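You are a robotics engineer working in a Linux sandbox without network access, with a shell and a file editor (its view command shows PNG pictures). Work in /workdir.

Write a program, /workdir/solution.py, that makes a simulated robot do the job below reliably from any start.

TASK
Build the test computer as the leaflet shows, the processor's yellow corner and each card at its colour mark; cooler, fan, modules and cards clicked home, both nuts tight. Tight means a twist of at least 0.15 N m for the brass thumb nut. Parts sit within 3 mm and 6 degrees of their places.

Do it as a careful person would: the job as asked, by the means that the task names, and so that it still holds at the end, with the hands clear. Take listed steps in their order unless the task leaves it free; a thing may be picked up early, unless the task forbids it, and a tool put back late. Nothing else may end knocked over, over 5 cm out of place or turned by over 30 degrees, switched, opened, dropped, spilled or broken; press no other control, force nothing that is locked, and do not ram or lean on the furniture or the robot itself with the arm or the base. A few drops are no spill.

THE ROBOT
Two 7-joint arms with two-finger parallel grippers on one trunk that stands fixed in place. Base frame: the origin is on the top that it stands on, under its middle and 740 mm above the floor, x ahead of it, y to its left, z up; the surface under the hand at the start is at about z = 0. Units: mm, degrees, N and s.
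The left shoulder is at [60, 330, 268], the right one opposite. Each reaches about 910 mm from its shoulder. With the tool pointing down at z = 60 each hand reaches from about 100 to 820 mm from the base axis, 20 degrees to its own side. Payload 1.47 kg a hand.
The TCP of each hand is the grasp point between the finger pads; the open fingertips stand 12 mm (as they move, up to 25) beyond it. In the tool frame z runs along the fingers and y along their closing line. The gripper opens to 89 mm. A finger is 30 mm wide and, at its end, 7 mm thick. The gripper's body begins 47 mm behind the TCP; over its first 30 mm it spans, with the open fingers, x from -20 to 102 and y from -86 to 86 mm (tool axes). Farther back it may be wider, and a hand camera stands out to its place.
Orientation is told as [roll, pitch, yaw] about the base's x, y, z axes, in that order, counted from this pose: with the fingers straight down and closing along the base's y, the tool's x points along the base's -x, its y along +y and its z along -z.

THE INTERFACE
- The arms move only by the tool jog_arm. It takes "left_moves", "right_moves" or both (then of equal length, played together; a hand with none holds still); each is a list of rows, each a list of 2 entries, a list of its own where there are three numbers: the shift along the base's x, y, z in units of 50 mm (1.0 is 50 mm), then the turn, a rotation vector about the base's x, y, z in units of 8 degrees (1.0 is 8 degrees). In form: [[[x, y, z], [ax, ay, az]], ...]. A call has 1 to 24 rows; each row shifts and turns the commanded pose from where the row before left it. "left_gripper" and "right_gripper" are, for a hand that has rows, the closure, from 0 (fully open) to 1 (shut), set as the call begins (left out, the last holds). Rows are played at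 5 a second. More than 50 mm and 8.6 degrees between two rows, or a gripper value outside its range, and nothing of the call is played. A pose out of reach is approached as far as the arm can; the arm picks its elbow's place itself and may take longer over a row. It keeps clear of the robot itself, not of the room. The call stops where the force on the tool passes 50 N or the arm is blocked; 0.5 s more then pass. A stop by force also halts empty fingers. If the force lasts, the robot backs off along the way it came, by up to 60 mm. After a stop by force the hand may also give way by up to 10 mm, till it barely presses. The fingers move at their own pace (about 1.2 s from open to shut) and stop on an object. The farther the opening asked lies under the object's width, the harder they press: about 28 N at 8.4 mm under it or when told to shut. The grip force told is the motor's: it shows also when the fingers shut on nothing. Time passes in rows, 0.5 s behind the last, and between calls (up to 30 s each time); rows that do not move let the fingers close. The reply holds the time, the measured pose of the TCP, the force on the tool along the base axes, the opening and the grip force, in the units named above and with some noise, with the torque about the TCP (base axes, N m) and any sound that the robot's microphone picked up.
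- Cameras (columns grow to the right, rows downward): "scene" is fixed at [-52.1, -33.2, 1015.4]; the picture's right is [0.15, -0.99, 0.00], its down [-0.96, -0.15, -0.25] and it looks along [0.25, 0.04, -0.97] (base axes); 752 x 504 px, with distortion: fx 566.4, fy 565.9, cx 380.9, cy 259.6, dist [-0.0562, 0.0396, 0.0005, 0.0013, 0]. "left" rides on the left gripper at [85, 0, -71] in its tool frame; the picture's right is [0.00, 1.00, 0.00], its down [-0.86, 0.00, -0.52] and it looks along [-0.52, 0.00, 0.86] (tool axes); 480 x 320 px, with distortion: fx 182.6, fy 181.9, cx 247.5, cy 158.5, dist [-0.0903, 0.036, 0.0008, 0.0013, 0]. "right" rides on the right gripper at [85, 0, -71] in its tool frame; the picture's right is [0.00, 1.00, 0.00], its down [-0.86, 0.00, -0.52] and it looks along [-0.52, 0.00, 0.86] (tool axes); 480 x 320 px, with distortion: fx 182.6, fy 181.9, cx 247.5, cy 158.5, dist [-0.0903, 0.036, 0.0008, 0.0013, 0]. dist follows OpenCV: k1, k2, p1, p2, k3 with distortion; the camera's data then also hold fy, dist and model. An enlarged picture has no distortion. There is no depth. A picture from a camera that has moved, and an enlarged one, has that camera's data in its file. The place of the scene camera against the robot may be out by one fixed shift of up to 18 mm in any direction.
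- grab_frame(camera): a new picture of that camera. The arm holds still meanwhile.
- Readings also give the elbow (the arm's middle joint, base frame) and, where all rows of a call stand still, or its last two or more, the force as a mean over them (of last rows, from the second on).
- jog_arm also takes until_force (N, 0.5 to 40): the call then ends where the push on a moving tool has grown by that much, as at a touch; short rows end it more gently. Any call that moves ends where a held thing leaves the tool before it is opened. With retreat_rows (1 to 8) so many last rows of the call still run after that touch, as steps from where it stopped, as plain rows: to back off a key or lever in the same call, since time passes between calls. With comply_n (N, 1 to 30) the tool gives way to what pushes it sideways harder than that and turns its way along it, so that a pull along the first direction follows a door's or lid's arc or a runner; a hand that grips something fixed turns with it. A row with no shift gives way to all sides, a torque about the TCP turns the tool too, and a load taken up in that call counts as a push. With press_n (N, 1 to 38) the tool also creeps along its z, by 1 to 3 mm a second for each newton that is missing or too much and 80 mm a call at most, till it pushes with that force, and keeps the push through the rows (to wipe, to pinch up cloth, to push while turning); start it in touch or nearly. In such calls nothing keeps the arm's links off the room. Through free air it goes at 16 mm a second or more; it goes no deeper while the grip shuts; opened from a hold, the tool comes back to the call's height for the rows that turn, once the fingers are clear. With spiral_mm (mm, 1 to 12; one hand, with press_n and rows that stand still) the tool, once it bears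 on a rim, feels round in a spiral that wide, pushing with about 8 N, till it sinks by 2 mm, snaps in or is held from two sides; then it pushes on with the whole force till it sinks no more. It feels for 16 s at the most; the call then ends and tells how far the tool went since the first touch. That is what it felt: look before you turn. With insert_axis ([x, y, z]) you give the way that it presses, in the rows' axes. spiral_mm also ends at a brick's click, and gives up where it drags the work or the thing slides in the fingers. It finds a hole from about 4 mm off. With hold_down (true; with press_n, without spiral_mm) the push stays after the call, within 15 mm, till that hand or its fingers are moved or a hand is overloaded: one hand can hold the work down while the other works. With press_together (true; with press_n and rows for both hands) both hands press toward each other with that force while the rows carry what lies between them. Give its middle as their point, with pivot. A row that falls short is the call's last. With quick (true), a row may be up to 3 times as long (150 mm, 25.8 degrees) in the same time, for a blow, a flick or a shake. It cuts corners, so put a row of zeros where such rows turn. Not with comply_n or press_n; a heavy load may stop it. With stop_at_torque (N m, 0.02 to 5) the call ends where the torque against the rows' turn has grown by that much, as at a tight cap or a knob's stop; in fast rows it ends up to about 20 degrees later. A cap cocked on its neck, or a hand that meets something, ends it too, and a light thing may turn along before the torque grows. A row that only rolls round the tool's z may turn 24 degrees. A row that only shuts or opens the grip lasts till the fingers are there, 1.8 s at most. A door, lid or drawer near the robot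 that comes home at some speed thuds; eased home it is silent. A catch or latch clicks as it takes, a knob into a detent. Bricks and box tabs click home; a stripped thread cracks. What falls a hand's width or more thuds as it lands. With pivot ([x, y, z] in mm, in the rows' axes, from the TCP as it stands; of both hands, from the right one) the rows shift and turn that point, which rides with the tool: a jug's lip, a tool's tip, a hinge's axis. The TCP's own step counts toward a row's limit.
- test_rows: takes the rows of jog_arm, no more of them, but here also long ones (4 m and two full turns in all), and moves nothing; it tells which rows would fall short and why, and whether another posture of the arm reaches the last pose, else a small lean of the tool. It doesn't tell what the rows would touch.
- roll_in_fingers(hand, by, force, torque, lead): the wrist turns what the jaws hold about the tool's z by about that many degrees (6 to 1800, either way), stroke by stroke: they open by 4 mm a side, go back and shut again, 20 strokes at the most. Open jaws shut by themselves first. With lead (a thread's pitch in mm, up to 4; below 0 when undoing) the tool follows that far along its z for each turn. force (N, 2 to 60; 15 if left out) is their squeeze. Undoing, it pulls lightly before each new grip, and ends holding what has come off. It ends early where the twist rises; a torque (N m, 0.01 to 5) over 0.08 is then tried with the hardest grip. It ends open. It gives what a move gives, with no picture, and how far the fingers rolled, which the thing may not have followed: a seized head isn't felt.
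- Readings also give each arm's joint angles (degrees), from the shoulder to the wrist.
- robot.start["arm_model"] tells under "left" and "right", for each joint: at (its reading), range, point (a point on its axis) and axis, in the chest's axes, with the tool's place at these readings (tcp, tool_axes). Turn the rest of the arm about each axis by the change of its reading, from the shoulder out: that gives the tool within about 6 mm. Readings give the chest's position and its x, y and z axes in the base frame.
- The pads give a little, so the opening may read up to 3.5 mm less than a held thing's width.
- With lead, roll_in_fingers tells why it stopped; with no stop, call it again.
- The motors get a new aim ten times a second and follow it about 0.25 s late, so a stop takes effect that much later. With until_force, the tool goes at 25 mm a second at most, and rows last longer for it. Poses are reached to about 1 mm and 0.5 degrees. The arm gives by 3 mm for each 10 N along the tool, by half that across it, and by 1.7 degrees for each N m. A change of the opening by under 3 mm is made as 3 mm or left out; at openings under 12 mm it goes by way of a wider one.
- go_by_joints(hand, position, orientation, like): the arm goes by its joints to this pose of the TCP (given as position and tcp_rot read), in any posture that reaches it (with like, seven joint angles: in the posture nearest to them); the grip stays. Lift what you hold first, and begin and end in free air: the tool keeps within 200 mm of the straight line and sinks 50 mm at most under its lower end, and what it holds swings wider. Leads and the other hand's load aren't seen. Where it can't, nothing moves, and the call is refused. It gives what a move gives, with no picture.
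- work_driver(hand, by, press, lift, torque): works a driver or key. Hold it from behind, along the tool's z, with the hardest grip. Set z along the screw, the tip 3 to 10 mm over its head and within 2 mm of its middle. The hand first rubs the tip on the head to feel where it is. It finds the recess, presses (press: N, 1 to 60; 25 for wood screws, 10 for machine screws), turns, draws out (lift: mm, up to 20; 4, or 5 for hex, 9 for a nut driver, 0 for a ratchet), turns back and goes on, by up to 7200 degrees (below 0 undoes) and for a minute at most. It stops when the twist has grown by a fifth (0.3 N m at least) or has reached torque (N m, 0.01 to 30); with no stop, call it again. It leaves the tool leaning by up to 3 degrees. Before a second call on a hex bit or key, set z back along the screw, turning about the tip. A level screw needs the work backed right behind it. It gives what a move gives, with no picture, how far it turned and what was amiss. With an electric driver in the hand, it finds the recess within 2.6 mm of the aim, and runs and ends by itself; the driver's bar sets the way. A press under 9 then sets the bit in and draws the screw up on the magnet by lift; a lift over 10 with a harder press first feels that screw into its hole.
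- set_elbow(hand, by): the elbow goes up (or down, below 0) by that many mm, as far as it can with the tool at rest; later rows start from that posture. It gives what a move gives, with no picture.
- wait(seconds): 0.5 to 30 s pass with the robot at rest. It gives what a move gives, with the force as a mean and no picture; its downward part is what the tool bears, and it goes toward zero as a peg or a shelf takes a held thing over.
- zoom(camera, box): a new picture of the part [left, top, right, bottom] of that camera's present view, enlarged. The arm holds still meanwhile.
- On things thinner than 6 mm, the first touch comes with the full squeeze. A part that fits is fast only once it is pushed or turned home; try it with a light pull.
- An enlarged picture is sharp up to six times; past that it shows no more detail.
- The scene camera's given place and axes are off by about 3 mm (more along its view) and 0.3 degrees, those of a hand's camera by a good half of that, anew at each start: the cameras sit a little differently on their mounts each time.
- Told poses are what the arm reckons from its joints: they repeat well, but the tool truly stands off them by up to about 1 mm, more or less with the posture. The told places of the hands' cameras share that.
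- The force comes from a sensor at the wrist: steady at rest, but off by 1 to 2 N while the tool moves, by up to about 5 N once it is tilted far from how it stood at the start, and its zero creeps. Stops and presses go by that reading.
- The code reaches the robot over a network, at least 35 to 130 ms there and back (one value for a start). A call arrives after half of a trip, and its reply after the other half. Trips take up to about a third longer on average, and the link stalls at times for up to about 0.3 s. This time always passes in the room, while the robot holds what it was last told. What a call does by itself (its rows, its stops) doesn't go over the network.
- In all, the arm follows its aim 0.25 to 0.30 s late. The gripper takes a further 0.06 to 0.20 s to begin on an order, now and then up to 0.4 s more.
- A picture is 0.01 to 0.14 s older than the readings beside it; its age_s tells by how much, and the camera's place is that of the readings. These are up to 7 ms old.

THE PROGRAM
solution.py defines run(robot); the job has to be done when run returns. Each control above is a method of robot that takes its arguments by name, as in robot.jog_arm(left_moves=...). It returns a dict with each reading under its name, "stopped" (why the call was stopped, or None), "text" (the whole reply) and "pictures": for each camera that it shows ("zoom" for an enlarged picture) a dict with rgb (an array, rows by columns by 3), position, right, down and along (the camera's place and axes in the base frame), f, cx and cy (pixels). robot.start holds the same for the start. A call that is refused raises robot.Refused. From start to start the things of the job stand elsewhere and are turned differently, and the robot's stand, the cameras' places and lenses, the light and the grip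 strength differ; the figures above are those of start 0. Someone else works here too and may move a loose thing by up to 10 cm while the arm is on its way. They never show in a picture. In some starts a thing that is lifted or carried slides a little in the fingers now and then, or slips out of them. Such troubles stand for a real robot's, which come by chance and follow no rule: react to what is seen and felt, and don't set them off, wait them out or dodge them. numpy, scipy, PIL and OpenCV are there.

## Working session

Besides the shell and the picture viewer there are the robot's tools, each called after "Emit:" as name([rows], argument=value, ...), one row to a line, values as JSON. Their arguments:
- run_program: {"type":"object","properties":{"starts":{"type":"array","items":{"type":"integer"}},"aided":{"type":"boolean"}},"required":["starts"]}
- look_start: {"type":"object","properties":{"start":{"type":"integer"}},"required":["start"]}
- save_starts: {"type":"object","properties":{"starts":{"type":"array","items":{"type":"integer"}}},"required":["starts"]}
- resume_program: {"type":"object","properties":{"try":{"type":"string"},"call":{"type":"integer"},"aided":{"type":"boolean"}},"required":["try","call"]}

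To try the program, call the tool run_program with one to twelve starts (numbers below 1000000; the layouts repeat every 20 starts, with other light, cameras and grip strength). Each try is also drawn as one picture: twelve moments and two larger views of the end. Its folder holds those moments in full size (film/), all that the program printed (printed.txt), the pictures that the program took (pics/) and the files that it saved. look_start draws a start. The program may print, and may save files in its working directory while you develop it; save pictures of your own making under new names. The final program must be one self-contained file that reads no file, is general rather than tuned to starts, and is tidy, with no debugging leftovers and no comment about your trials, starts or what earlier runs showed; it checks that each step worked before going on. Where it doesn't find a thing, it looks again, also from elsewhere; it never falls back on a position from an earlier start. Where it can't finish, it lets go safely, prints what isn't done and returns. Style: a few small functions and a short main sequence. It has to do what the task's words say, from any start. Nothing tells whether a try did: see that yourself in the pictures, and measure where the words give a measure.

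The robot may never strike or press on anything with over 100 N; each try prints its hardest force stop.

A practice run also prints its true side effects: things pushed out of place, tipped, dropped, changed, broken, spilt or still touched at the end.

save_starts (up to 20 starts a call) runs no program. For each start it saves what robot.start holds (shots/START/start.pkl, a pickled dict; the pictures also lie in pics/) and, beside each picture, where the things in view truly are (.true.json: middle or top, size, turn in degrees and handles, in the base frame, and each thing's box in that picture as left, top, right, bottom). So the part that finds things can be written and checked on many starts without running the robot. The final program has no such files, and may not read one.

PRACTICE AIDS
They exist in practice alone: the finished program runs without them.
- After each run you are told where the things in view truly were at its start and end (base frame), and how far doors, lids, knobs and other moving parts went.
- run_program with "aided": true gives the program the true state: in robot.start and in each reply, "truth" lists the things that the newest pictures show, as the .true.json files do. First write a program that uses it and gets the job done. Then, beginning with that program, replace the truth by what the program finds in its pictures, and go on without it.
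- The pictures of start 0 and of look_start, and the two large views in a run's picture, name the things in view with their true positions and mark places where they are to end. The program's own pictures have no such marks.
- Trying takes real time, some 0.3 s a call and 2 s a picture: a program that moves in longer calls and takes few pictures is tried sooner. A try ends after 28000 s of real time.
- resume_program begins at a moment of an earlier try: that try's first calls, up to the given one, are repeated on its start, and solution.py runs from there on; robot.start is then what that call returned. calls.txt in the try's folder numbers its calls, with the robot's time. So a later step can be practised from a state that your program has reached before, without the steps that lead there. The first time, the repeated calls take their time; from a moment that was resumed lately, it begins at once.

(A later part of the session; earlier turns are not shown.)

```bash
cd /workdir && wc -l src/* && ls dev && ps aux | grep -c mock
```

```text
  114 src/a_geometry.py
  161 src/b_shapes.py
  140 src/c_arm.py
  221 src/d_vision.py
  252 src/e_motion.py
  173 src/f_room.py
  302 src/g_finding.py
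  272 src/h_taking.py
  199 src/i_fitting.py
   73 src/j_main.py
 1907 total
all14.pkl
all14b.pkl
armviz.py
armviz2.py
armviz3.py
armviz4.py
b2.py
b3.py
b4.py
b5.py
b6.py
ba.py
bench.pkl
bench.py
build.py
ch14.pkl
chip14.pkl
d1.py
d2.py
d3.py
d4.py
d5.py
d6.py
dims.py
dv.py
ed.py
exp1.py
exp2.py
exp3.py
exp4.py
f1.py
g0.py
g1.py
g2.py
g3.py
g4.py
h1.py
kin.py
l.sh
log.py
m1.py
m10.py
m11.py
m2.py
m3.py
m4.py
m5.py
m6.py
m7.py
m8.py
m9.py
meas.py
mkbench.py
mock.py
ms.py
n1.py
n2.py
n3.py
old_h_skills.txt
p1.py
p2.py
pq.sh
pr.sh
pt.sh
q1.py
q2.py
q3.py
q4.py
q5.py
q6.py
q7.py
r1.py
r2.py
r3.py
r4.py
ring.py
s1.py
s2.py
show.py
sum.py
survey14.pkl
survey14b.pkl
sv.py
t1.py
t2.py
t3.py
t4.py
t5.py
t6.py
t7.py
truthroom.py
w1.py
x1.py
x2.py
x3.py
x4.py
x5.py
x6.py
x7.py
x8.py
x9.py
y1.py
y2.py
y3.py
z1.py
1
```

```bash
cd /workdir && cat src/a_* src/b_*
```

```text
"""Builds the test computer in the leaflet's order. Lengths are in mm, angles in degrees."""
import itertools
from collections import namedtuple
from dataclasses import dataclass
from functools import cache
from operator import itemgetter

import cv2
import numpy as np
from scipy.linalg import eigh
from scipy.ndimage import gaussian_filter, gaussian_filter1d
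from scipy.spatial.transform import Rotation


class Trouble(Exception):
    """A step did not work."""


# ---------------------------------------------------------------- geometry

def frame(place=(0, 0, 0), turn=(0, 0, 0)):
    """A 4x4 pose from a position and a rotation vector."""
    pose = np.eye(4)
    pose[:3, :3] = Rotation.from_rotvec(np.array(turn, float), degrees=True).as_matrix()
    pose[:3, 3] = place
    return pose


def upright(x, y, z, yaw=0):
    return frame((x, y, z), (0, 0, yaw))


def raised(pose, height):
    return frame((0, 0, height)) @ pose


def backed(tool, distance):
    """The tool drawn back, as nearly upward as the plane of its pads allows."""
    return frame(distance * unit(UP - tool[2, 1] * tool[:3, 1])) @ tool


def apply(pose, points):
    return np.asarray(points, float) @ pose[:3, :3].T + pose[:3, 3]


def turn_between(start, end):
    return Rotation.from_matrix(end[:3, :3] @ start[:3, :3].T).as_rotvec(degrees=True)


def yaw_of(pose):
    return np.degrees(np.arctan2(pose[1, 0], pose[0, 0]))


def tilt_of(pose):
    return np.degrees(np.arccos(np.clip(pose[2, 2], -1, 1)))


def alike(first, second):
    return np.linalg.norm((first - second)[:3, 3]) < 12 and np.linalg.norm(turn_between(first, second)) < 25


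def unit(vectors):
    return vectors / np.maximum(np.linalg.norm(vectors, axis=-1, keepdims=True), 1e-9)


def box(x, y, z):
    """A box from its three spans, as a row of middle and half sizes."""
    spans = np.array([x, y, z], float)
    return np.r_[spans.mean(1), np.abs(spans[:, 1] - spans[:, 0]) / 2]


def skin(boxes, step):
    """Points spread over the faces of boxes."""
    points = []
    for row in boxes:
        axes = [np.linspace(-1, 1, int(np.ceil(2 * half / step)) + 1) for half in row[3:]]
        grid = np.stack(np.meshgrid(*axes), -1).reshape(-1, 3)
        points.append(row[:3] + row[3:] * grid[np.abs(grid).max(1) == 1])
    return np.concatenate(points)


def distance_to(solids, points):
    """Signed distance from each point to the nearest of solids, a list of (pose, boxes)."""
    nearest = np.full(points.shape[:-1], 1e3)
    for pose, boxes in solids:
        out = np.abs(apply(inv(pose), points)[..., None, :] - boxes[:, :3]) - boxes[:, 3:]
        distance = np.linalg.norm(np.maximum(out, 0), axis=-1) + np.minimum(out.max(-1), 0)
        nearest = np.minimum(nearest, distance.min(-1))
    return nearest


def near(solids, point, reach):
    """Those boxes of the solids that come within reach of the point."""
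    kept = [(pose, boxes[(np.abs(apply(inv(pose), point) - boxes[:, :3]) - boxes[:, 3:]).max(1) < reach])
            for pose, boxes in solids]
    return [solid for solid in kept if len(solid[1])]


def hidden_by(solids, eye, points):
    """Which points the solids hide from an eye."""
    hidden = np.zeros(len(points), bool)
    for pose, boxes in solids:
        origin = apply(inv(pose), eye) - boxes[:, :3]
        ray = (points - eye) @ pose[:3, :3]
        ray = np.where(np.abs(ray) < 1e-9, 1e-9, ray)[:, None]
        half = np.maximum(boxes[:, 3:] - 0.3, 0.05)
        ends = np.stack([(-half - origin) / ray, (half - origin) / ray])
        enter, leave = ends.min(0).max(-1), ends.max(0).min(-1)
        hidden |= ((enter < leave) & (enter < 1) & (enter > 0)).any(1)
    return hidden


inv, by_worth, random = np.linalg.inv, itemgetter(0), np.random.default_rng(0)
UP, DOWN = np.array([0., 0, 1]), frame(turn=(0, 180, 0))    # a direction, and the tool's pose as it points down


# ---------------------------------------------------------------- shapes

NO_FACE = np.zeros(3)


def edge(start, end, faces=(UP, NO_FACE), sign=0, pitch=3):
    """Samples of an edge: point, direction, the faces to its left and right, and +1 if the left one is brighter.

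    An edge counts where just one of its two faces is turned to the camera, so one with a single face is a marking.
    """
    start, end = np.array(start, float), np.array(end, float)
    count = max(round(np.linalg.norm(end - start) / pitch), 2)
    return np.array([[*point, *unit(end - start), *faces[0], *faces[1], sign]
                     for point in np.linspace(start, end, count + 2)[1:-1]])


def rectangle(x, y, half_x, half_y):
    return np.array([(-1, -1), (1, -1), (1, 1), (-1, 1)]) * (half_x, half_y) + (x, y)


def circle(x, y, radius, sides=12):
    angles = np.arange(sides) * 2 * np.pi / sides
    return np.c_[np.cos(angles), np.sin(angles)] * radius * (1 + 4.4 / sides ** 2) + (x, y)


def marking(corners, z, sign, pitch=3):
    """The border of a flat patch that is brighter (+1) or darker (-1) than what is round it."""
    return np.concatenate([edge((*a, z), (*b, z), sign=sign, pitch=pitch)
                           for a, b in zip(corners, np.roll(corners, -1, 0))])


def brows(corners, z, pitch=3):
    """The edges where the top of an upright prism meets its visible, darker sides."""
    return np.concatenate([edge((*a, z), (*b, z), (np.cross(unit(np.r_[b - a, 0]), UP), NO_FACE), 1, pitch)
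                           for a, b in zip(corners, np.roll(corners, -1, 0))])


def outline(corners, low, high, sign=0, pitch=3, foot=True, top=True):
    """The silhouette of an upright prism: that of its top, and that of its sides and foot."""
    following = np.roll(corners, -1, 0)
    sides = np.cross(unit(np.c_[following - corners, np.zeros(len(corners))]), UP)
    edges = []
    for k, (a, b) in enumerate(zip(corners, following)):
        if top:
            edges.append(edge((*a, high), (*b, high), (UP, sides[k]), sign, pitch))
        if foot:
            edges.append(edge((*a, low), (*b, low), (sides[k], -UP), sign, pitch))
            edges.append(edge((*a, low), (*a, high), (sides[k - 1], sides[k]), sign, pitch))
    return np.concatenate(edges)


def turned(edges, pose):
    return np.c_[apply(pose, edges[:, :3]), (edges[:, 3:12].reshape(-1, 3) @ pose[:3, :3].T).reshape(-1, 9), edges[:, 12]]


def underside(corners, z, sign=0):
    """A marking that shows from below."""
    return turned(marking(corners[::-1] * (1, -1), -z, sign), frame(turn=(180, 0, 0)))


def block(x, y, half_x, half_y, low, high):
    return box((x - half_x, x + half_x), (y - half_y, y + half_y), (low, high))


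class Shape:
    def __init__(self, boxes, edges):
        self.boxes, self.edges = np.array(boxes), np.concatenate(edges)
        self.skin = skin(self.boxes, 8)
        self.hull = np.r_[self.skin, self.edges[:, :3]]
        self.middle = (self.skin.min(0) + self.skin.max(0)) / 2
        self.radius = np.linalg.norm(self.skin - self.middle, axis=1).max()
        self.span = max(self.radius, 33)    # a closer picture shows more than the shape knows of


SOCKET, REGULATOR_SLOT = (55.8, 25.25), (121.95, 25.25)
MEMORY_SLOTS = (69.85, -61.9), (69.85, -85.95)
CARD_SLOTS = (-95.4, 15.25), (-54.72, 15.25), (-14.05, 15.25)
CARD_SEATS = [(x, 20.75, 90.5) for x, _ in CARD_SLOTS]
POSTS = (20.3, 25.25), (91.3, 25.25)
STUDS = (-120.6, 90.7), (23.5, 90.7)
MARKS = [rectangle(x, -39.85, 11.15, 8.13) for x, _ in CARD_SLOTS]

CHASSIS = Shape(
    [block(0, 0, 142, 105, 0, 8), block(0, -10, 138, 90, 8, 15), block(*SOCKET, 22.9, 22.9, 15, 24),
     block(*REGULATOR_SLOT, 4.3, 33.7, 15, 24.2), block(-48.5, 91.2, 79.4, 6.9, 90, 96.7)]
    + [block(*slot, 55.75, 4.2, 15, 23.1) for slot in MEMORY_SLOTS]
    + [block(x, 15.25, 4.65, 44, 15, 29) for x in np.linspace(-95.4, -14.05, 5)]
    + [block(*post, 5.5, 5.5, 15, 28.2) for post in POSTS]
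    + [block(*np.add(SOCKET, 24.7 * side), *26.5 - 24.7 * abs(side), 15, 27) for side in np.r_[np.eye(2), -np.eye(2)]]
    + [block(*stud, half, half, 8, top) for stud in STUDS for half, top in ((7, 98.5), (2.2, 118))],
    [marking(mark, 14.92, 1, 4) for mark in MARKS]
    + [marking(rectangle(-45.3, -91.8, 22.1, 3.6), 14.92, 1, 5),
       marking(np.array([(19.8, -10.7), (36.2, -10.7), (19.8, 5.7)]), 14.92, 1),
       marking(rectangle(*SOCKET, 18.05, 18.05), 24, -1, 4),
       outline(rectangle(-92.5, -69.9, 13.45, 13.45), 15, 16.3, 0, 6, False),
       outline(rectangle(0, -10, 138, 90), 8, 15, 0, 12, False), outline(rectangle(0, 0, 142, 105), 0, 7.7, 0, 12),
       outline(rectangle(*REGULATOR_SLOT, 4.3, 33.7), 15, 24.25, 0, 4, False),
       outline(rectangle(-48.5, 91.2, 79.4, 6.9), 90, 96.7, 0, 6, False)]
    + [outline(rectangle(*slot, 55.75, 4.17), 15, 23.1, 0, 5, False) for slot in MEMORY_SLOTS]
    + [outline(rectangle(*slot, 4.65, 44.05), 15, 29, 1, 5, False) for slot in CARD_SLOTS])
STUD = Shape([block(0, 0, 2, 2, -20, 0)],
             [outline(circle(0, 0, 2.95), -11, -2, 0, 1.5, top=False), marking(circle(0, 0, 2, 10), 0, 0)])


def tray(depth, rests):
    """A holder with its back wall and its rests, each given by middle, half sizes and height."""
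    rests = [(0, depth - 2.7, 95, 1.7, 28)] + rests
    return Shape([block(0, 0, 95, depth, 0, 10)] + [block(*rest[:4], 10, rest[4]) for rest in rests],
                 [outline(rectangle(0, 0, 95, depth), 0, 10, 0, 6), outline(rectangle(*rests[0][:4]), 10, 28, 0, 8, False)]
                 + [brows(rectangle(*rest[:4]), rest[4], 5) for rest in rests])


CHIP_HOLDER = tray(110, [(-60, -10, 17, 17, 20), (-45, 62, 22, 22, 21), (12, -10, 15, 15, 14), (70, 58, 3.9, 34, 17.5),
                         (-35, -66, 55.5, 3.9, 16), (-35, -98, 55.5, 3.9, 16)])
CARD_HOLDER = tray(100, [(x, -14, 4.8, 44.4, 21.6) for x in (-75, -30, 15)] + [(70, y, 13, 4, 19) for y in (-48, 42)])

PROCESSOR = Shape(
    [block(0, 0, 22.5, 22.5, 0, 2.6), block(0, 0, 13.7, 13.7, 2.6, 4.6)],
    [outline(np.array([(-22.5, -15.6), (-15.6, -22.5), (22.5, -22.5), (22.5, 22.5), (-22.5, 22.5)]), 0, 2.6, 0, 3, False),
     underside(rectangle(0, 0, 22.5, 22.5), 0),
     marking(rectangle(0, 0, 13.7, 13.7), 4.6, 1, 2.5), edge((-6.4, -22.5, 2.6), (-22.5, -6.4, 2.6), sign=1, pitch=1.5)])
COOLER = Shape(
    [block(0, 0, 25.8, 26, 0, 5), block(0, 0, 40.5, 5.75, 0, 3.4)] + [block(x, 0, 0.78, 26, 5, 30) for x in range(-25, 26, 5)]
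    + [block(x, 0, 2.4, 2.4, -9, 7.6) for x in (-35.5, 35.5)]
    + [block(*pin, 1, 1, 30, 37) for pin in rectangle(0, 0, 20, 20)],
    [edge((x + 0.78 * k, -26 * k, 30), (x + 0.78 * k, 26 * k, 30), sign=1, pitch=12)
     for x in range(-25, 26, 5) for k in (-1, 1)]
    + [outline(rectangle(0, 0, 25.8, 26), 0, 30, 0, 4), outline(rectangle(0, 0, 40.5, 5.75), 0, 3.4, 0, 2)]
    + [outline(circle(x, 0, 3.5, 8), 3.4, 7.6, 0, 3, False) for x in (-35.5, 35.5)])
FAN = Shape(
    [block(0, 0, 25, 25, 0, 12)],
    [outline(np.array([(-22, -25), (22, -25), (25, -22), (25, 22), (22, 25), (-22, 25), (-25, 22), (-25, -22)]),
             0, 12, -1), marking(circle(0, 0, 9.55, 20), 12.2, 1)])


def board(half, height, tongue, notch, foot, boxes, edges=()):
    """A circuit board that runs along y and hangs from its top edge, with a notched tongue between two y."""
    first, last = tongue
    corners = np.array([(half, 0), (-half, 0), (-half, -height), (first, -height), (first, -foot), (notch - 2, -foot),
                        (notch - 2, -height), (notch + 2, -height), (notch + 2, -foot), (last, -foot),
                        (last, -height), (half, -height)])
    lines = [edge((first, -height, 0.8 * side), (last, -height, 0.8 * side), (side * UP, NO_FACE)) for side in (-1, 1)]
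    flat = np.concatenate([outline(corners, -0.8, 0.8, 0, 2), *lines])
    return Shape([block(0, 0, 0.8, half, -height, 0), box((-0.8, 0.8), tongue, (-foot, -height)), *boxes],
                 [turned(flat, frame(turn=np.full(3, 120 / 3 ** 0.5))), *edges])


REGULATOR = board(33, 37, (-30, 30), 15, 42, [block(-5, 0, 4.2, 30, -34, -17)])
MEMORY = board(54, 26, (-52, 52), 0, 31, [block(0, 0, 1.8, 50, -24, -12)])
CARD = board(60, 62, (-45.5, 34.5), 15, 70,
             [block(5, 0, 4, 58, -60, -20), block(6.7, 60.7, 9, 0.5, -62, 6.5), block(6.7, 66.3, 9, 6, 5.5, 6.5)],
             [marking(rectangle(6.7, 66.3, 9, 6), 6.5, 0, 2), outline(rectangle(6.7, 60.7, 9, 0.5), -62, 5, top=False)])
BAR = Shape(
    [block(0, 0, 81, 7, 0, 8)],
    [outline(rectangle(0, 0, 81, 7), 0, 8, 0, 4)] + [marking(circle(x, 0, 3.75, 10), 8, 0) for x in (-72, 72)])
NUT = Shape(
    [block(0, 0, 10.4, 6, 5, 15), block(0, 0, 6, 10.4, 5, 15), block(0, 0, 4.9, 4.9, 0, 5)],
    [outline(circle(0, 0, 11.7, 24), 5.6, 14.6), outline(circle(0, 0, 7), 0, 4, top=False),
     marking(circle(0, 0, 3.25), 15, -1), underside(circle(0, 0, 3.25), 0, -1), underside(circle(0, 0, 7), 0)])
```

```bash
cd /workdir && cat src/c_* src/d_*
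```

```text
# ---------------------------------------------------------------- the robot's shape and reach

def fingertip(gap):
    """How far the fingertips stand beyond the TCP at this opening."""
    return np.sqrt(55 ** 2 - (gap / 2 - 9) ** 2) - 29.8


def hand_boxes(gap):
    tip, boxes = fingertip(gap), []
    for side in (-1, 1):
        for half_x, inner, outer, low, high in ((16, 0, 7, 0, 41), (9, 7, 14, 9, 50), (16, 0, 22, 41, 72),
                                                (7, 22, 36, 52, 85), (7, 36, 50, 61, 95)):
            boxes.append(box((-half_x, half_x), side * (gap / 2 + np.array([inner, outer])), (tip - low, tip - high)))
    return np.array(boxes + [box((-27, 27), (-52, 52), (-47, -150)), box((-52, -27), (-18, 18), (-78, -130)),
                             box((70, 106), (-14, 14), (-62, -100)), box((27, 70), (-7, 7), (-90, -125))])


@cache
def hand_skin(gap, step=200):
    return skin(hand_boxes(gap), step)


def lowest(tool, gap):
    return apply(tool, hand_skin(round(gap)))[:, 2].min()


def finger_edges(side, gap=88.8):
    """The silhouette of an open finger as the hand's own camera sees it."""
    pad, tip = side * gap / 2, fingertip(gap)
    lines = (((16, pad + 7.4 * side, tip - 4), (16, pad + 7.4 * side, tip - 17)),
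             ((15, pad + 3 * side, tip - 1), (15, pad + 6 * side, tip - 1)),
             ((-10, pad, tip - 1.6), (10, pad, tip - 1.6)), ((-14, pad, tip - 22), (-14, pad, tip - 6)))
    return np.concatenate([edge(*line, ((1, 0, 0), NO_FACE), side, 1) for line in lines])


FINGERS = Shape([block(0, 0, 1, 1, -1, 1)], [finger_edges(-1), finger_edges(1)])
# The back of a finger that holds a board, as it is seen from the tool's +y or -y.
FINGER_BACKS = Shape([block(0, 0, 1, 1, -1, 1)], [
    edge((x0, 7.8 * side, z0), (x1, 7.8 * side, z1), ((0, side, 0), NO_FACE), 0, 1) for side in (-1, 1)
    for x0, z0, x1, z1 in ((-16, -12, -16, 21), (-12, 25.3, 12, 25.3), (16, 21, 16, -12))])


def rod(link, start, end, radius, count=2):
    return [(link, *point, radius) for point in np.linspace(start, end, count)]


# Balls (link, x, y, z, radius) that fill the right arm as it points straight up; the left is its mirror image.
ARM_BALLS = np.array(
    rod(0, (0, 0, 40), (0, 0, 200), 50, 4) + rod(0, (0, -5, 268), (0, 20, 268), 52)
    + rod(1, (0, 80, 268), (0, 70, 370), 55) + rod(1, (0, 30, 410), (0, 0, 470), 50)
    + rod(2, (10, 0, 510), (52, 0, 561), 50) + rod(3, (52, -70, 561), (-15, -70, 575), 56)
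    + rod(3, (-25, -45, 640), (-25, 0, 730), 52, 3) + rod(4, (-25, 20, 810), (-25, 55, 900), 42)
    + rod(5, (-25, 0, 903), (-101, 0, 903), 46) + rod(5, (-101, 0, 950), (-101, 0, 1000), 44)
    + rod(6, (-101, -22, 1060), (-101, 22, 1060), 40) + rod(6, (-189, 0, 1069), (-150, 0, 1042), 22)
    + rod(6, (-101, -45, 1105), (-101, 45, 1105), 28, 3) + rod(6, (-101, -15, 1155), (-101, 15, 1155), 22))
POLE_BALLS = np.array(rod(0, (2, 0, 120), (-70, 0, 450), 20, 12) + rod(0, (-70, 0, 480), (-120, 0, 900), 45, 8))
STAND = (np.eye(4), np.array([box((-112, 75), (-27, 27), (82, 106)), block(0, 0, 42, 42, 0, 82),
                              block(0, 0, 62, 35, 0, 10)]))
COLUMNS = [(upright(60, y, 0, yaw), np.array([block(0, 0, 60, 25, 0, 12), block(0, 0, 48, 20, 0, 300)]))
           for y in (-330, 330) for yaw in (0, 45, 90, 135)]


def ball_gaps(first, first_radii, second, second_radii):
    apart = np.linalg.norm(first[..., :, None, :] - second[..., None, :, :], axis=-1)
    return (apart - first_radii[:, None] - second_radii).min((-1, -2))


class Chain:
    """The kinematics of one arm, for many postures at once."""

    def __init__(self, start, side):
        model = start['arm_model'][side]
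        self.mirror = 1 if side == 'right' else -1
        self.rest, self.limits = np.array(model['at']), np.array(model['range'])
        self.axes = unit(np.array(model['axis']))
        self.points = np.array(model['point']) + start['chest position']
        self.tcp = frame(np.array(model['tcp']) + start['chest position'])
        self.tcp[:3, :3] = np.array(model['tool_axes']).T
        self.owner, self.radii = ARM_BALLS[:, 0].astype(int), ARM_BALLS[:, 4]
        straight = ARM_BALLS[:, 1:4] * (1, self.mirror, 1) + (*self.points[0, :2], 0)
        back = inv(self.links(np.zeros((1, 7)))[0])
        self.centres = np.array([(*apply(back[link], point), 1) for link, point in zip(self.owner, straight)])

    def links(self, joints):
        turns = (joints - self.rest)[..., None] * self.axes
        spins = Rotation.from_rotvec(turns.reshape(-1, 3), degrees=True).as_matrix().reshape(-1, 7, 3, 3)
        links = np.tile(np.eye(4), (len(joints), 7, 1, 1))
        links[..., :3, :3] = spins
        links[..., :3, 3] = self.points - np.einsum('nkij,kj->nki', spins, self.points)
        for k in range(1, 7):
            links[:, k] = links[:, k - 1] @ links[:, k]
        return links

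    def tools(self, joints):
        return self.links(joints)[:, 6] @ self.tcp

    def balls(self, joints):
        return np.einsum('nkij,kj->nki', self.links(joints)[:, self.owner, :3], self.centres)

    def solve(self, goal, joints, rounds=30):
        """Takes each posture the shortest way to the goal; tells which got there."""
        joints = joints.copy()
        for _ in range(rounds):
            links = self.links(joints)
            tools = links[:, 6] @ self.tcp
            turn = Rotation.from_matrix(goal[:3, :3] @ tools[:, :3, :3].transpose(0, 2, 1)).as_rotvec()
            error = np.c_[(goal[:3, 3] - tools[:, :3, 3]) / 300, turn]
            axes = np.einsum('nkij,kj->nki', links[..., :3, :3], self.axes)
            points = np.einsum('nkij,kj->nki', links[..., :3, :3], self.points) + links[..., :3, 3]
            slopes = np.concatenate([np.cross(axes, tools[:, None, :3, 3] - points) / 300, axes], -1)
            square = slopes.transpose(0, 2, 1) @ slopes + 3e-4 * np.eye(6)
            step = np.degrees(slopes @ np.linalg.solve(square, error[..., None]))[..., 0]
            joints += step * 25 / np.maximum(np.abs(step).max(1, keepdims=True), 25)
        return joints, np.abs(error).max(1) < 2e-3

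    def postures(self, goal):
        """Elbow-up postures at the goal."""
        out = goal[:2, 3] - self.points[0, :2]
        bearing = np.degrees(np.arctan2(out[1], out[0]))
        seeds = []
        for swivel, lean in itertools.product(range(-75, 76, 15), (-30, 20)):
            spin = self.mirror * (bearing - yaw_of(goal @ DOWN))
            seeds.append([self.mirror * bearing - swivel, lean, swivel, 120, 0, 65, spin % 360 - 180])
        joints, reached = self.solve(goal, np.array(seeds, float))
        joints[:, 4::2] = (joints[:, 4::2] + 180) % 360 - 180
        return joints[reached & (np.abs(joints[:, 2]) < 100) & (joints[:, 5] > 15)]

    def slack(self, joints):
        """Degrees left before any joint's end."""
        return np.minimum(joints - self.limits[:, 0], self.limits[:, 1] - joints).min(1)

    def own_clearance(self, balls):
        """How far the arm keeps from itself and from the camera's pole."""
        low, high, hand = self.owner <= 1, self.owner >= 4, self.owner == 6
        middle = (self.owner == 2) | (self.owner == 3)
        return np.min([ball_gaps(balls[:, high], self.radii[high], balls[:, low], self.radii[low]),
                       ball_gaps(balls[:, hand], self.radii[hand], balls[:, middle], self.radii[middle]),
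                       ball_gaps(balls, self.radii, POLE_BALLS[:, 1:4], POLE_BALLS[:, 4])], 0)


# ---------------------------------------------------------------- seeing

def facing(edges, sight):
    """For edges seen along these lines: whether the left face shows, and whether the edge stands out."""
    along, left, right = ((edges[:, k:k + 3] * sight).sum(1) for k in (3, 6, 9))
    grazed = (np.abs(along) > 0.97) | (right == 0) & (left < 0.2)
    return left > 1e-6, ((left > 1e-6) != (right > 1e-6)) & ~grazed


class View:
    """An enlarged picture with its camera, and the hand that hides part of it."""

    def __init__(self, picture, camera, hand):
        self.rgb = picture['rgb'].astype(np.float32)
        self.f, self.centre = picture['f'], np.array([picture['cx'], picture['cy']])
        self.camera, self.eye, self.hand = camera, camera[:3, 3], hand

    def move(self, change):
        self.camera = change @ self.camera
        self.eye = self.camera[:3, 3]

    def project(self, points):
        local = (points - self.eye) @ self.camera[:3, :3]
        return local[..., :2] / np.maximum(local[..., 2:], 1) * self.f + self.centre

    def ground(self, spots, height):
        """Where the rays through these spots of the picture come down to this height."""
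        rays = (spots - self.centre) / self.f @ self.camera[:3, :2].T + self.camera[:3, 2]
        return self.eye + rays * (height - self.eye[2]) / np.minimum(rays[..., 2:], -0.01)

    def cover(self, solids, margin):
        """A mask of the solids in the picture, grown by so many pixels."""
        mask = np.zeros(self.rgb.shape[:2], np.uint8)
        for pose, boxes in solids:
            for row in boxes:
                corners = apply(pose, skin([row], 1e4))
                if ((corners - self.eye) @ self.camera[:3, 2]).min() > 20:
                    cv2.fillConvexPoly(mask, cv2.convexHull(np.rint(self.project(corners)).astype(np.int32)), 1)
        grow = cv2.dilate if margin > 0 else cv2.erode
        return grow(mask, np.ones((3, 3)), iterations=abs(margin)) > 0

    def colours(self, points):
        u, v = np.rint(self.project(points)).astype(int).clip(0, np.array(self.rgb.shape[1::-1]) - 1).T
        return self.rgb[v, u]

    def shows(self, points, solids):
        spots = self.project(points)
        shown = ((spots > 3) & (spots < np.array(self.rgb.shape[1::-1]) - 4)).all(1)
        shown[shown] = ~hidden_by(solids + self.hand, self.eye, points[shown])
        return shown

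    def edges(self, shape, pose, solids):
        """The shape's edges that show here: their points, their normals in the picture, and their signs."""
        points = apply(pose, shape.edges[:, :3])
        sight = unit(apply(inv(pose), self.eye) - shape.edges[:, :3])
        left, keep = facing(shape.edges, sight)
        keep[keep] = self.shows(points[keep], solids + [(pose, shape.boxes)])
        rows, points = shape.edges[keep], points[keep]
        along = unit(self.project(points + rows[:, 3:6] @ pose[:3, :3].T * 0.1) - self.project(points))
        return rows[:, :3], along[:, ::-1] * (1, -1), rows[:, 12] * np.where(left[keep], 1, -1)

    def nearest_edges(self, spots, normals, signs, reach):
        """For each spot, how far along its normal the picture has a matching edge, and whether it has one."""
        steps = np.arange(-np.ceil(reach) - 3, np.ceil(reach) + 3.1, 0.5)
        sideways = normals[:, None, None, ::-1] * (1, -1) * np.arange(-2, 3)[:, None]
        grid = (spots[:, None, None] + normals[:, None, None] * steps[:, None, None] + sideways).astype(np.float32)
        strips = cv2.remap(self.rgb, grid.reshape(len(spots), -1, 2), None, cv2.INTER_LINEAR,
                           borderMode=cv2.BORDER_REPLICATE).reshape(*grid.shape[:3], 3)
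        slopes = 2 * gaussian_filter1d(strips, 1.5, axis=1, order=1)
        slope = slopes.mean(2)
        strength = np.linalg.norm(slope, axis=2) * (slope.sum(2) * signs[:, None] >= 0)
        ragged = np.linalg.norm(slopes.std(2), axis=2)
        peaks = (strength >= np.roll(strength, 1, 1)) & (strength > np.roll(strength, -1, 1))
        peaks &= (np.abs(steps) <= reach + 0.25) & (strength > FAINT) & (strength > 2 * ragged)
        best = (peaks * np.sqrt(strength) * np.exp(-(steps / reach) ** 2)).argmax(1).clip(1, len(steps) - 2)
        rows = np.arange(len(spots))
        before, at, after = (strength[rows, best + k] for k in (-1, 0, 1))
        return steps[best] + 0.25 * (before - after) / np.minimum(before - 2 * at + after, -1e-6), peaks[rows, best]


FAINT = 3.0
SURE = 0.4    # the share of a thing's edges that must show where it is taken to be
Match = namedtuple('Match', 'pose share least')    # least: the share among those that run in the worst direction
TURNS = np.concatenate([(Rotation.from_euler('z', yaw, degrees=True) * Rotation.create_group('O')).as_matrix()
                        for yaw in range(0, 90, 9)] + [Rotation.random(2500, random_state=0).as_matrix()])


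def edge_maps(rgb):
    """Four layers that tell, whatever the contrast, which way the picture's edges run and which side is brighter."""
    smooth = cv2.GaussianBlur(rgb, (0, 0), 0.7)
    gx, gy = cv2.Sobel(smooth, -1, 1, 0) / 8, cv2.Sobel(smooth, -1, 0, 1) / 8
    xx, xy, yy = (gx * gx).sum(2), (gx * gy).sum(2), (gy * gy).sum(2)
    scale = 2 * cv2.GaussianBlur(xx + yy, (0, 0), 1.6) + FAINT ** 2
    root = np.sqrt(3 * scale)
    return np.dstack([(xx - yy) / scale, 2 * xy / scale, gx.sum(2) / root, gy.sum(2) / root])


def edge_weights(normals, signs):
    """What each of those layers should hold at edges with these normals."""
    x, y = normals.T
    return np.c_[np.c_[x * x - y * y, 2 * x * y] * (signs == 0)[:, None], normals * signs[:, None]].astype(np.float32)


def placed(poses, points):
    return points @ poses[:, :3, :3].transpose(0, 2, 1) + poses[:, None, :3, 3]


class Guess:
    """A pose and how far it may be out: shifts along and turns about the axes of a pivot."""

    def __init__(self, pose, pivot, doubt):
        self.pose, self.pivot, self.doubt = pose, pivot, np.array(doubt, float)

    def changed(self, changes):
        moves = np.tile(np.eye(4), (len(changes), 1, 1))
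        moves[:, :3, :3] = Rotation.from_rotvec(changes[:, 3:], degrees=True).as_matrix()
        moves[:, :3, 3] = changes[:, :3]
        return self.pivot @ moves @ (inv(self.pivot) @ self.pose)


def search(shape, views, guess, solids):
    """The change of the guess that lays the shape's edges best on the pictures' edges."""
    doubt, cues = guess.doubt, []
    for view in views:
        points, normals, signs = view.edges(shape, guess.pose, solids)
        some = random.permutation(len(points))[:160]
        pixels = view.f / np.linalg.norm(apply(guess.pose, shape.middle) - view.eye)
        cues.append((view, edge_maps(view.rgb), points[some], edge_weights(normals, signs)[some], pixels))
    leaders, count = np.zeros((1, 6)), max(sum(len(cue[2]) for cue in cues), 1)
    for spread in (1, 0.45, 0.2, 0.1, 0.05):
        changes = np.r_[leaders, random.choice(leaders, 2500) + random.normal(size=(2500, 6)) * doubt * spread]
        poses, scores = guess.changed(changes), np.zeros(len(changes))
        for view, maps, points, weights, pixels in cues:
            blur = max(0.5, 0.2 * spread * doubt[:3].max() * pixels)
            u, v = np.rint(view.project(placed(poses, points))).astype(int).T
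            layers = cv2.GaussianBlur(maps, (0, 0), blur)[v.clip(0, len(maps) - 1), u.clip(0, maps.shape[1] - 1)]
            scores += np.einsum('pnk,pk->n', layers, weights) * np.hypot(1, blur / 1.3) / count
        order = np.argsort(0.008 * ((changes / doubt) ** 2).sum(1) - scores)
        leaders = changes[order[:round(10 + 50 * spread)]]
    return leaders[0]


def polish(shape, views, guess, solids, change):
    """Draws the shape's edges onto the nearest ones in the pictures; tells what it found."""
    stiffness = guess.doubt ** -2
    for reach in (3, 2, 1.5, 1.5):
        poses = guess.changed(change + np.r_[np.zeros((1, 6)), 0.01 * np.eye(6)])
        slopes, misses, seen = np.zeros((0, 6)), np.zeros(0), np.zeros(0, bool)
        for view in views:
            points, normals, signs = view.edges(shape, poses[0], solids)
            if len(points):
                spots = view.project(placed(poses, points))
                miss, found = view.nearest_edges(spots[0], normals, signs, reach)
                slopes = np.r_[slopes, ((spots[1:] - spots[0]) * normals).sum(2).T / 0.01]
                misses, seen = np.r_[misses, miss], np.r_[seen, found]
        step = np.zeros(6)
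        for _ in range(5):
            weighted = slopes.T * seen / (1 + ((misses - slopes @ step) / (0.3 * reach)) ** 2) / (1 + len(seen) / 40)
            step = np.linalg.solve(weighted @ slopes + np.diag(stiffness), weighted @ misses - stiffness * change)
        change = change + step
    seen &= np.abs(misses - slopes @ step) < 1
    shifts = slopes[:, :2]
    least = eigh(shifts[seen].T @ shifts[seen], shifts.T @ shifts + 10 * np.eye(2), eigvals_only=True)[0]
    return Match(guess.changed(change[None])[0], seen.sum() / max(len(seen), 25), least)


def fit(shape, views, guess, solids):
    starts = np.zeros(6), search(shape, views, guess, solids)
    return max((polish(shape, views, guess, solids, start) for start in starts), key=lambda match: match.share)


def contrast(view, shape, pose):
    """How little the colours within the shape's outline have in common with those round it, from 0 to 1."""
    logs = np.log(view.rgb + 30)
    colours = np.dstack([logs.mean(2) * 0.75 - 3.4, np.diff(logs)])
    hull = cv2.convexHull(np.rint(view.project(apply(pose, shape.hull))).astype(np.int32))
    outside = cv2.fillConvexPoly(np.ones(logs.shape[:2], np.uint8), hull, 0)
    away = cv2.distanceTransform(outside, cv2.DIST_L2, 3)
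    regions = view.cover([(pose, shape.boxes)], -1), (away > 1.5) & (away < 2.5 + 0.1 * np.sqrt((outside == 0).sum()))
    counts = [np.histogramdd(colours[region], 24, [(-0.9, 0.9)] * 3)[0] / max(region.sum(), 1) for region in regions]
    return 1 - np.minimum(*(gaussian_filter(count, 0.6) for count in counts)).sum()


def coarse_maps(view, blur):
    """The directions of the picture's edges, at a scale of so many pixels, with little regard to soft shadows."""
    logs = 180 * np.log(view.rgb + 30)
    maps = sum(edge_maps(cv2.GaussianBlur(picture, (0, 0), blur / 3) - 0.7 * cv2.GaussianBlur(picture, (0, 0), 3 * blur))
               for picture in (view.rgb, logs - logs.mean(2, keepdims=True)))
    return cv2.GaussianBlur(maps[..., :2], (0, 0), 0.8 * blur)


def likely_poses(shape, view, place, reach, bed):
    """For standing, leaning, lying and overturned, the poses near the place and on the bed that suit the picture best."""
    pixels = view.f / np.linalg.norm(place - view.eye)
    blur = max(shape.radius * pixels / 16, 1)
    maps, steps = coarse_maps(view, blur), np.arange(-reach * pixels, reach * pixels, 1.5 * blur)
    shifts = np.stack(np.meshgrid(steps, steps), -1).reshape(-1, 2)
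    edges, found = random.permutation(shape.edges)[:300], []
    for turn in TURNS:
        middle = view.ground(view.project(place), bed - ((shape.skin - shape.middle) @ turn[2]).min())
        rows = edges[facing(edges, unit((view.eye - middle) @ turn + shape.middle - edges[:, :3]))[1]]
        points = (rows[:, :3] - shape.middle) @ turn.T + middle
        spots = view.project(points)
        x, y = unit(view.project(points + rows[:, 3:6] @ turn.T * 0.1) - spots).T
        ways = np.c_[y * y - x * x, -2 * x * y]
        ways /= 1 + ways @ ways.mean(0, keepdims=True).T    # rare directions count for more
        layers = cv2.remap(maps, (spots + shifts[:, None]).astype(np.float32), None, cv2.INTER_NEAREST)
        scores = layers.reshape(len(shifts), -1) @ ways.ravel() / np.sqrt((ways ** 2).sum() + 10)
        found.append((scores.max(), view.ground(view.project(middle) + shifts[scores.argmax()], middle[2]), turn))
    found.sort(key=by_worth, reverse=True)
    for low, high in itertools.pairwise((0, 5, 30, 75, 105, 175, 181)):
        taken = []
        for _, middle, turn in found:
            axes = turn[:, 2] if shape is NUT else turn
            if low <= tilt_of(turn) < high and len(taken) < 4 and all(np.abs(axes - old).max() > 0.3 for old in taken):
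                taken.append(axes)
                pose = frame(middle - turn @ shape.middle)
                pose[:3, :3] = turn
                yield pose
```

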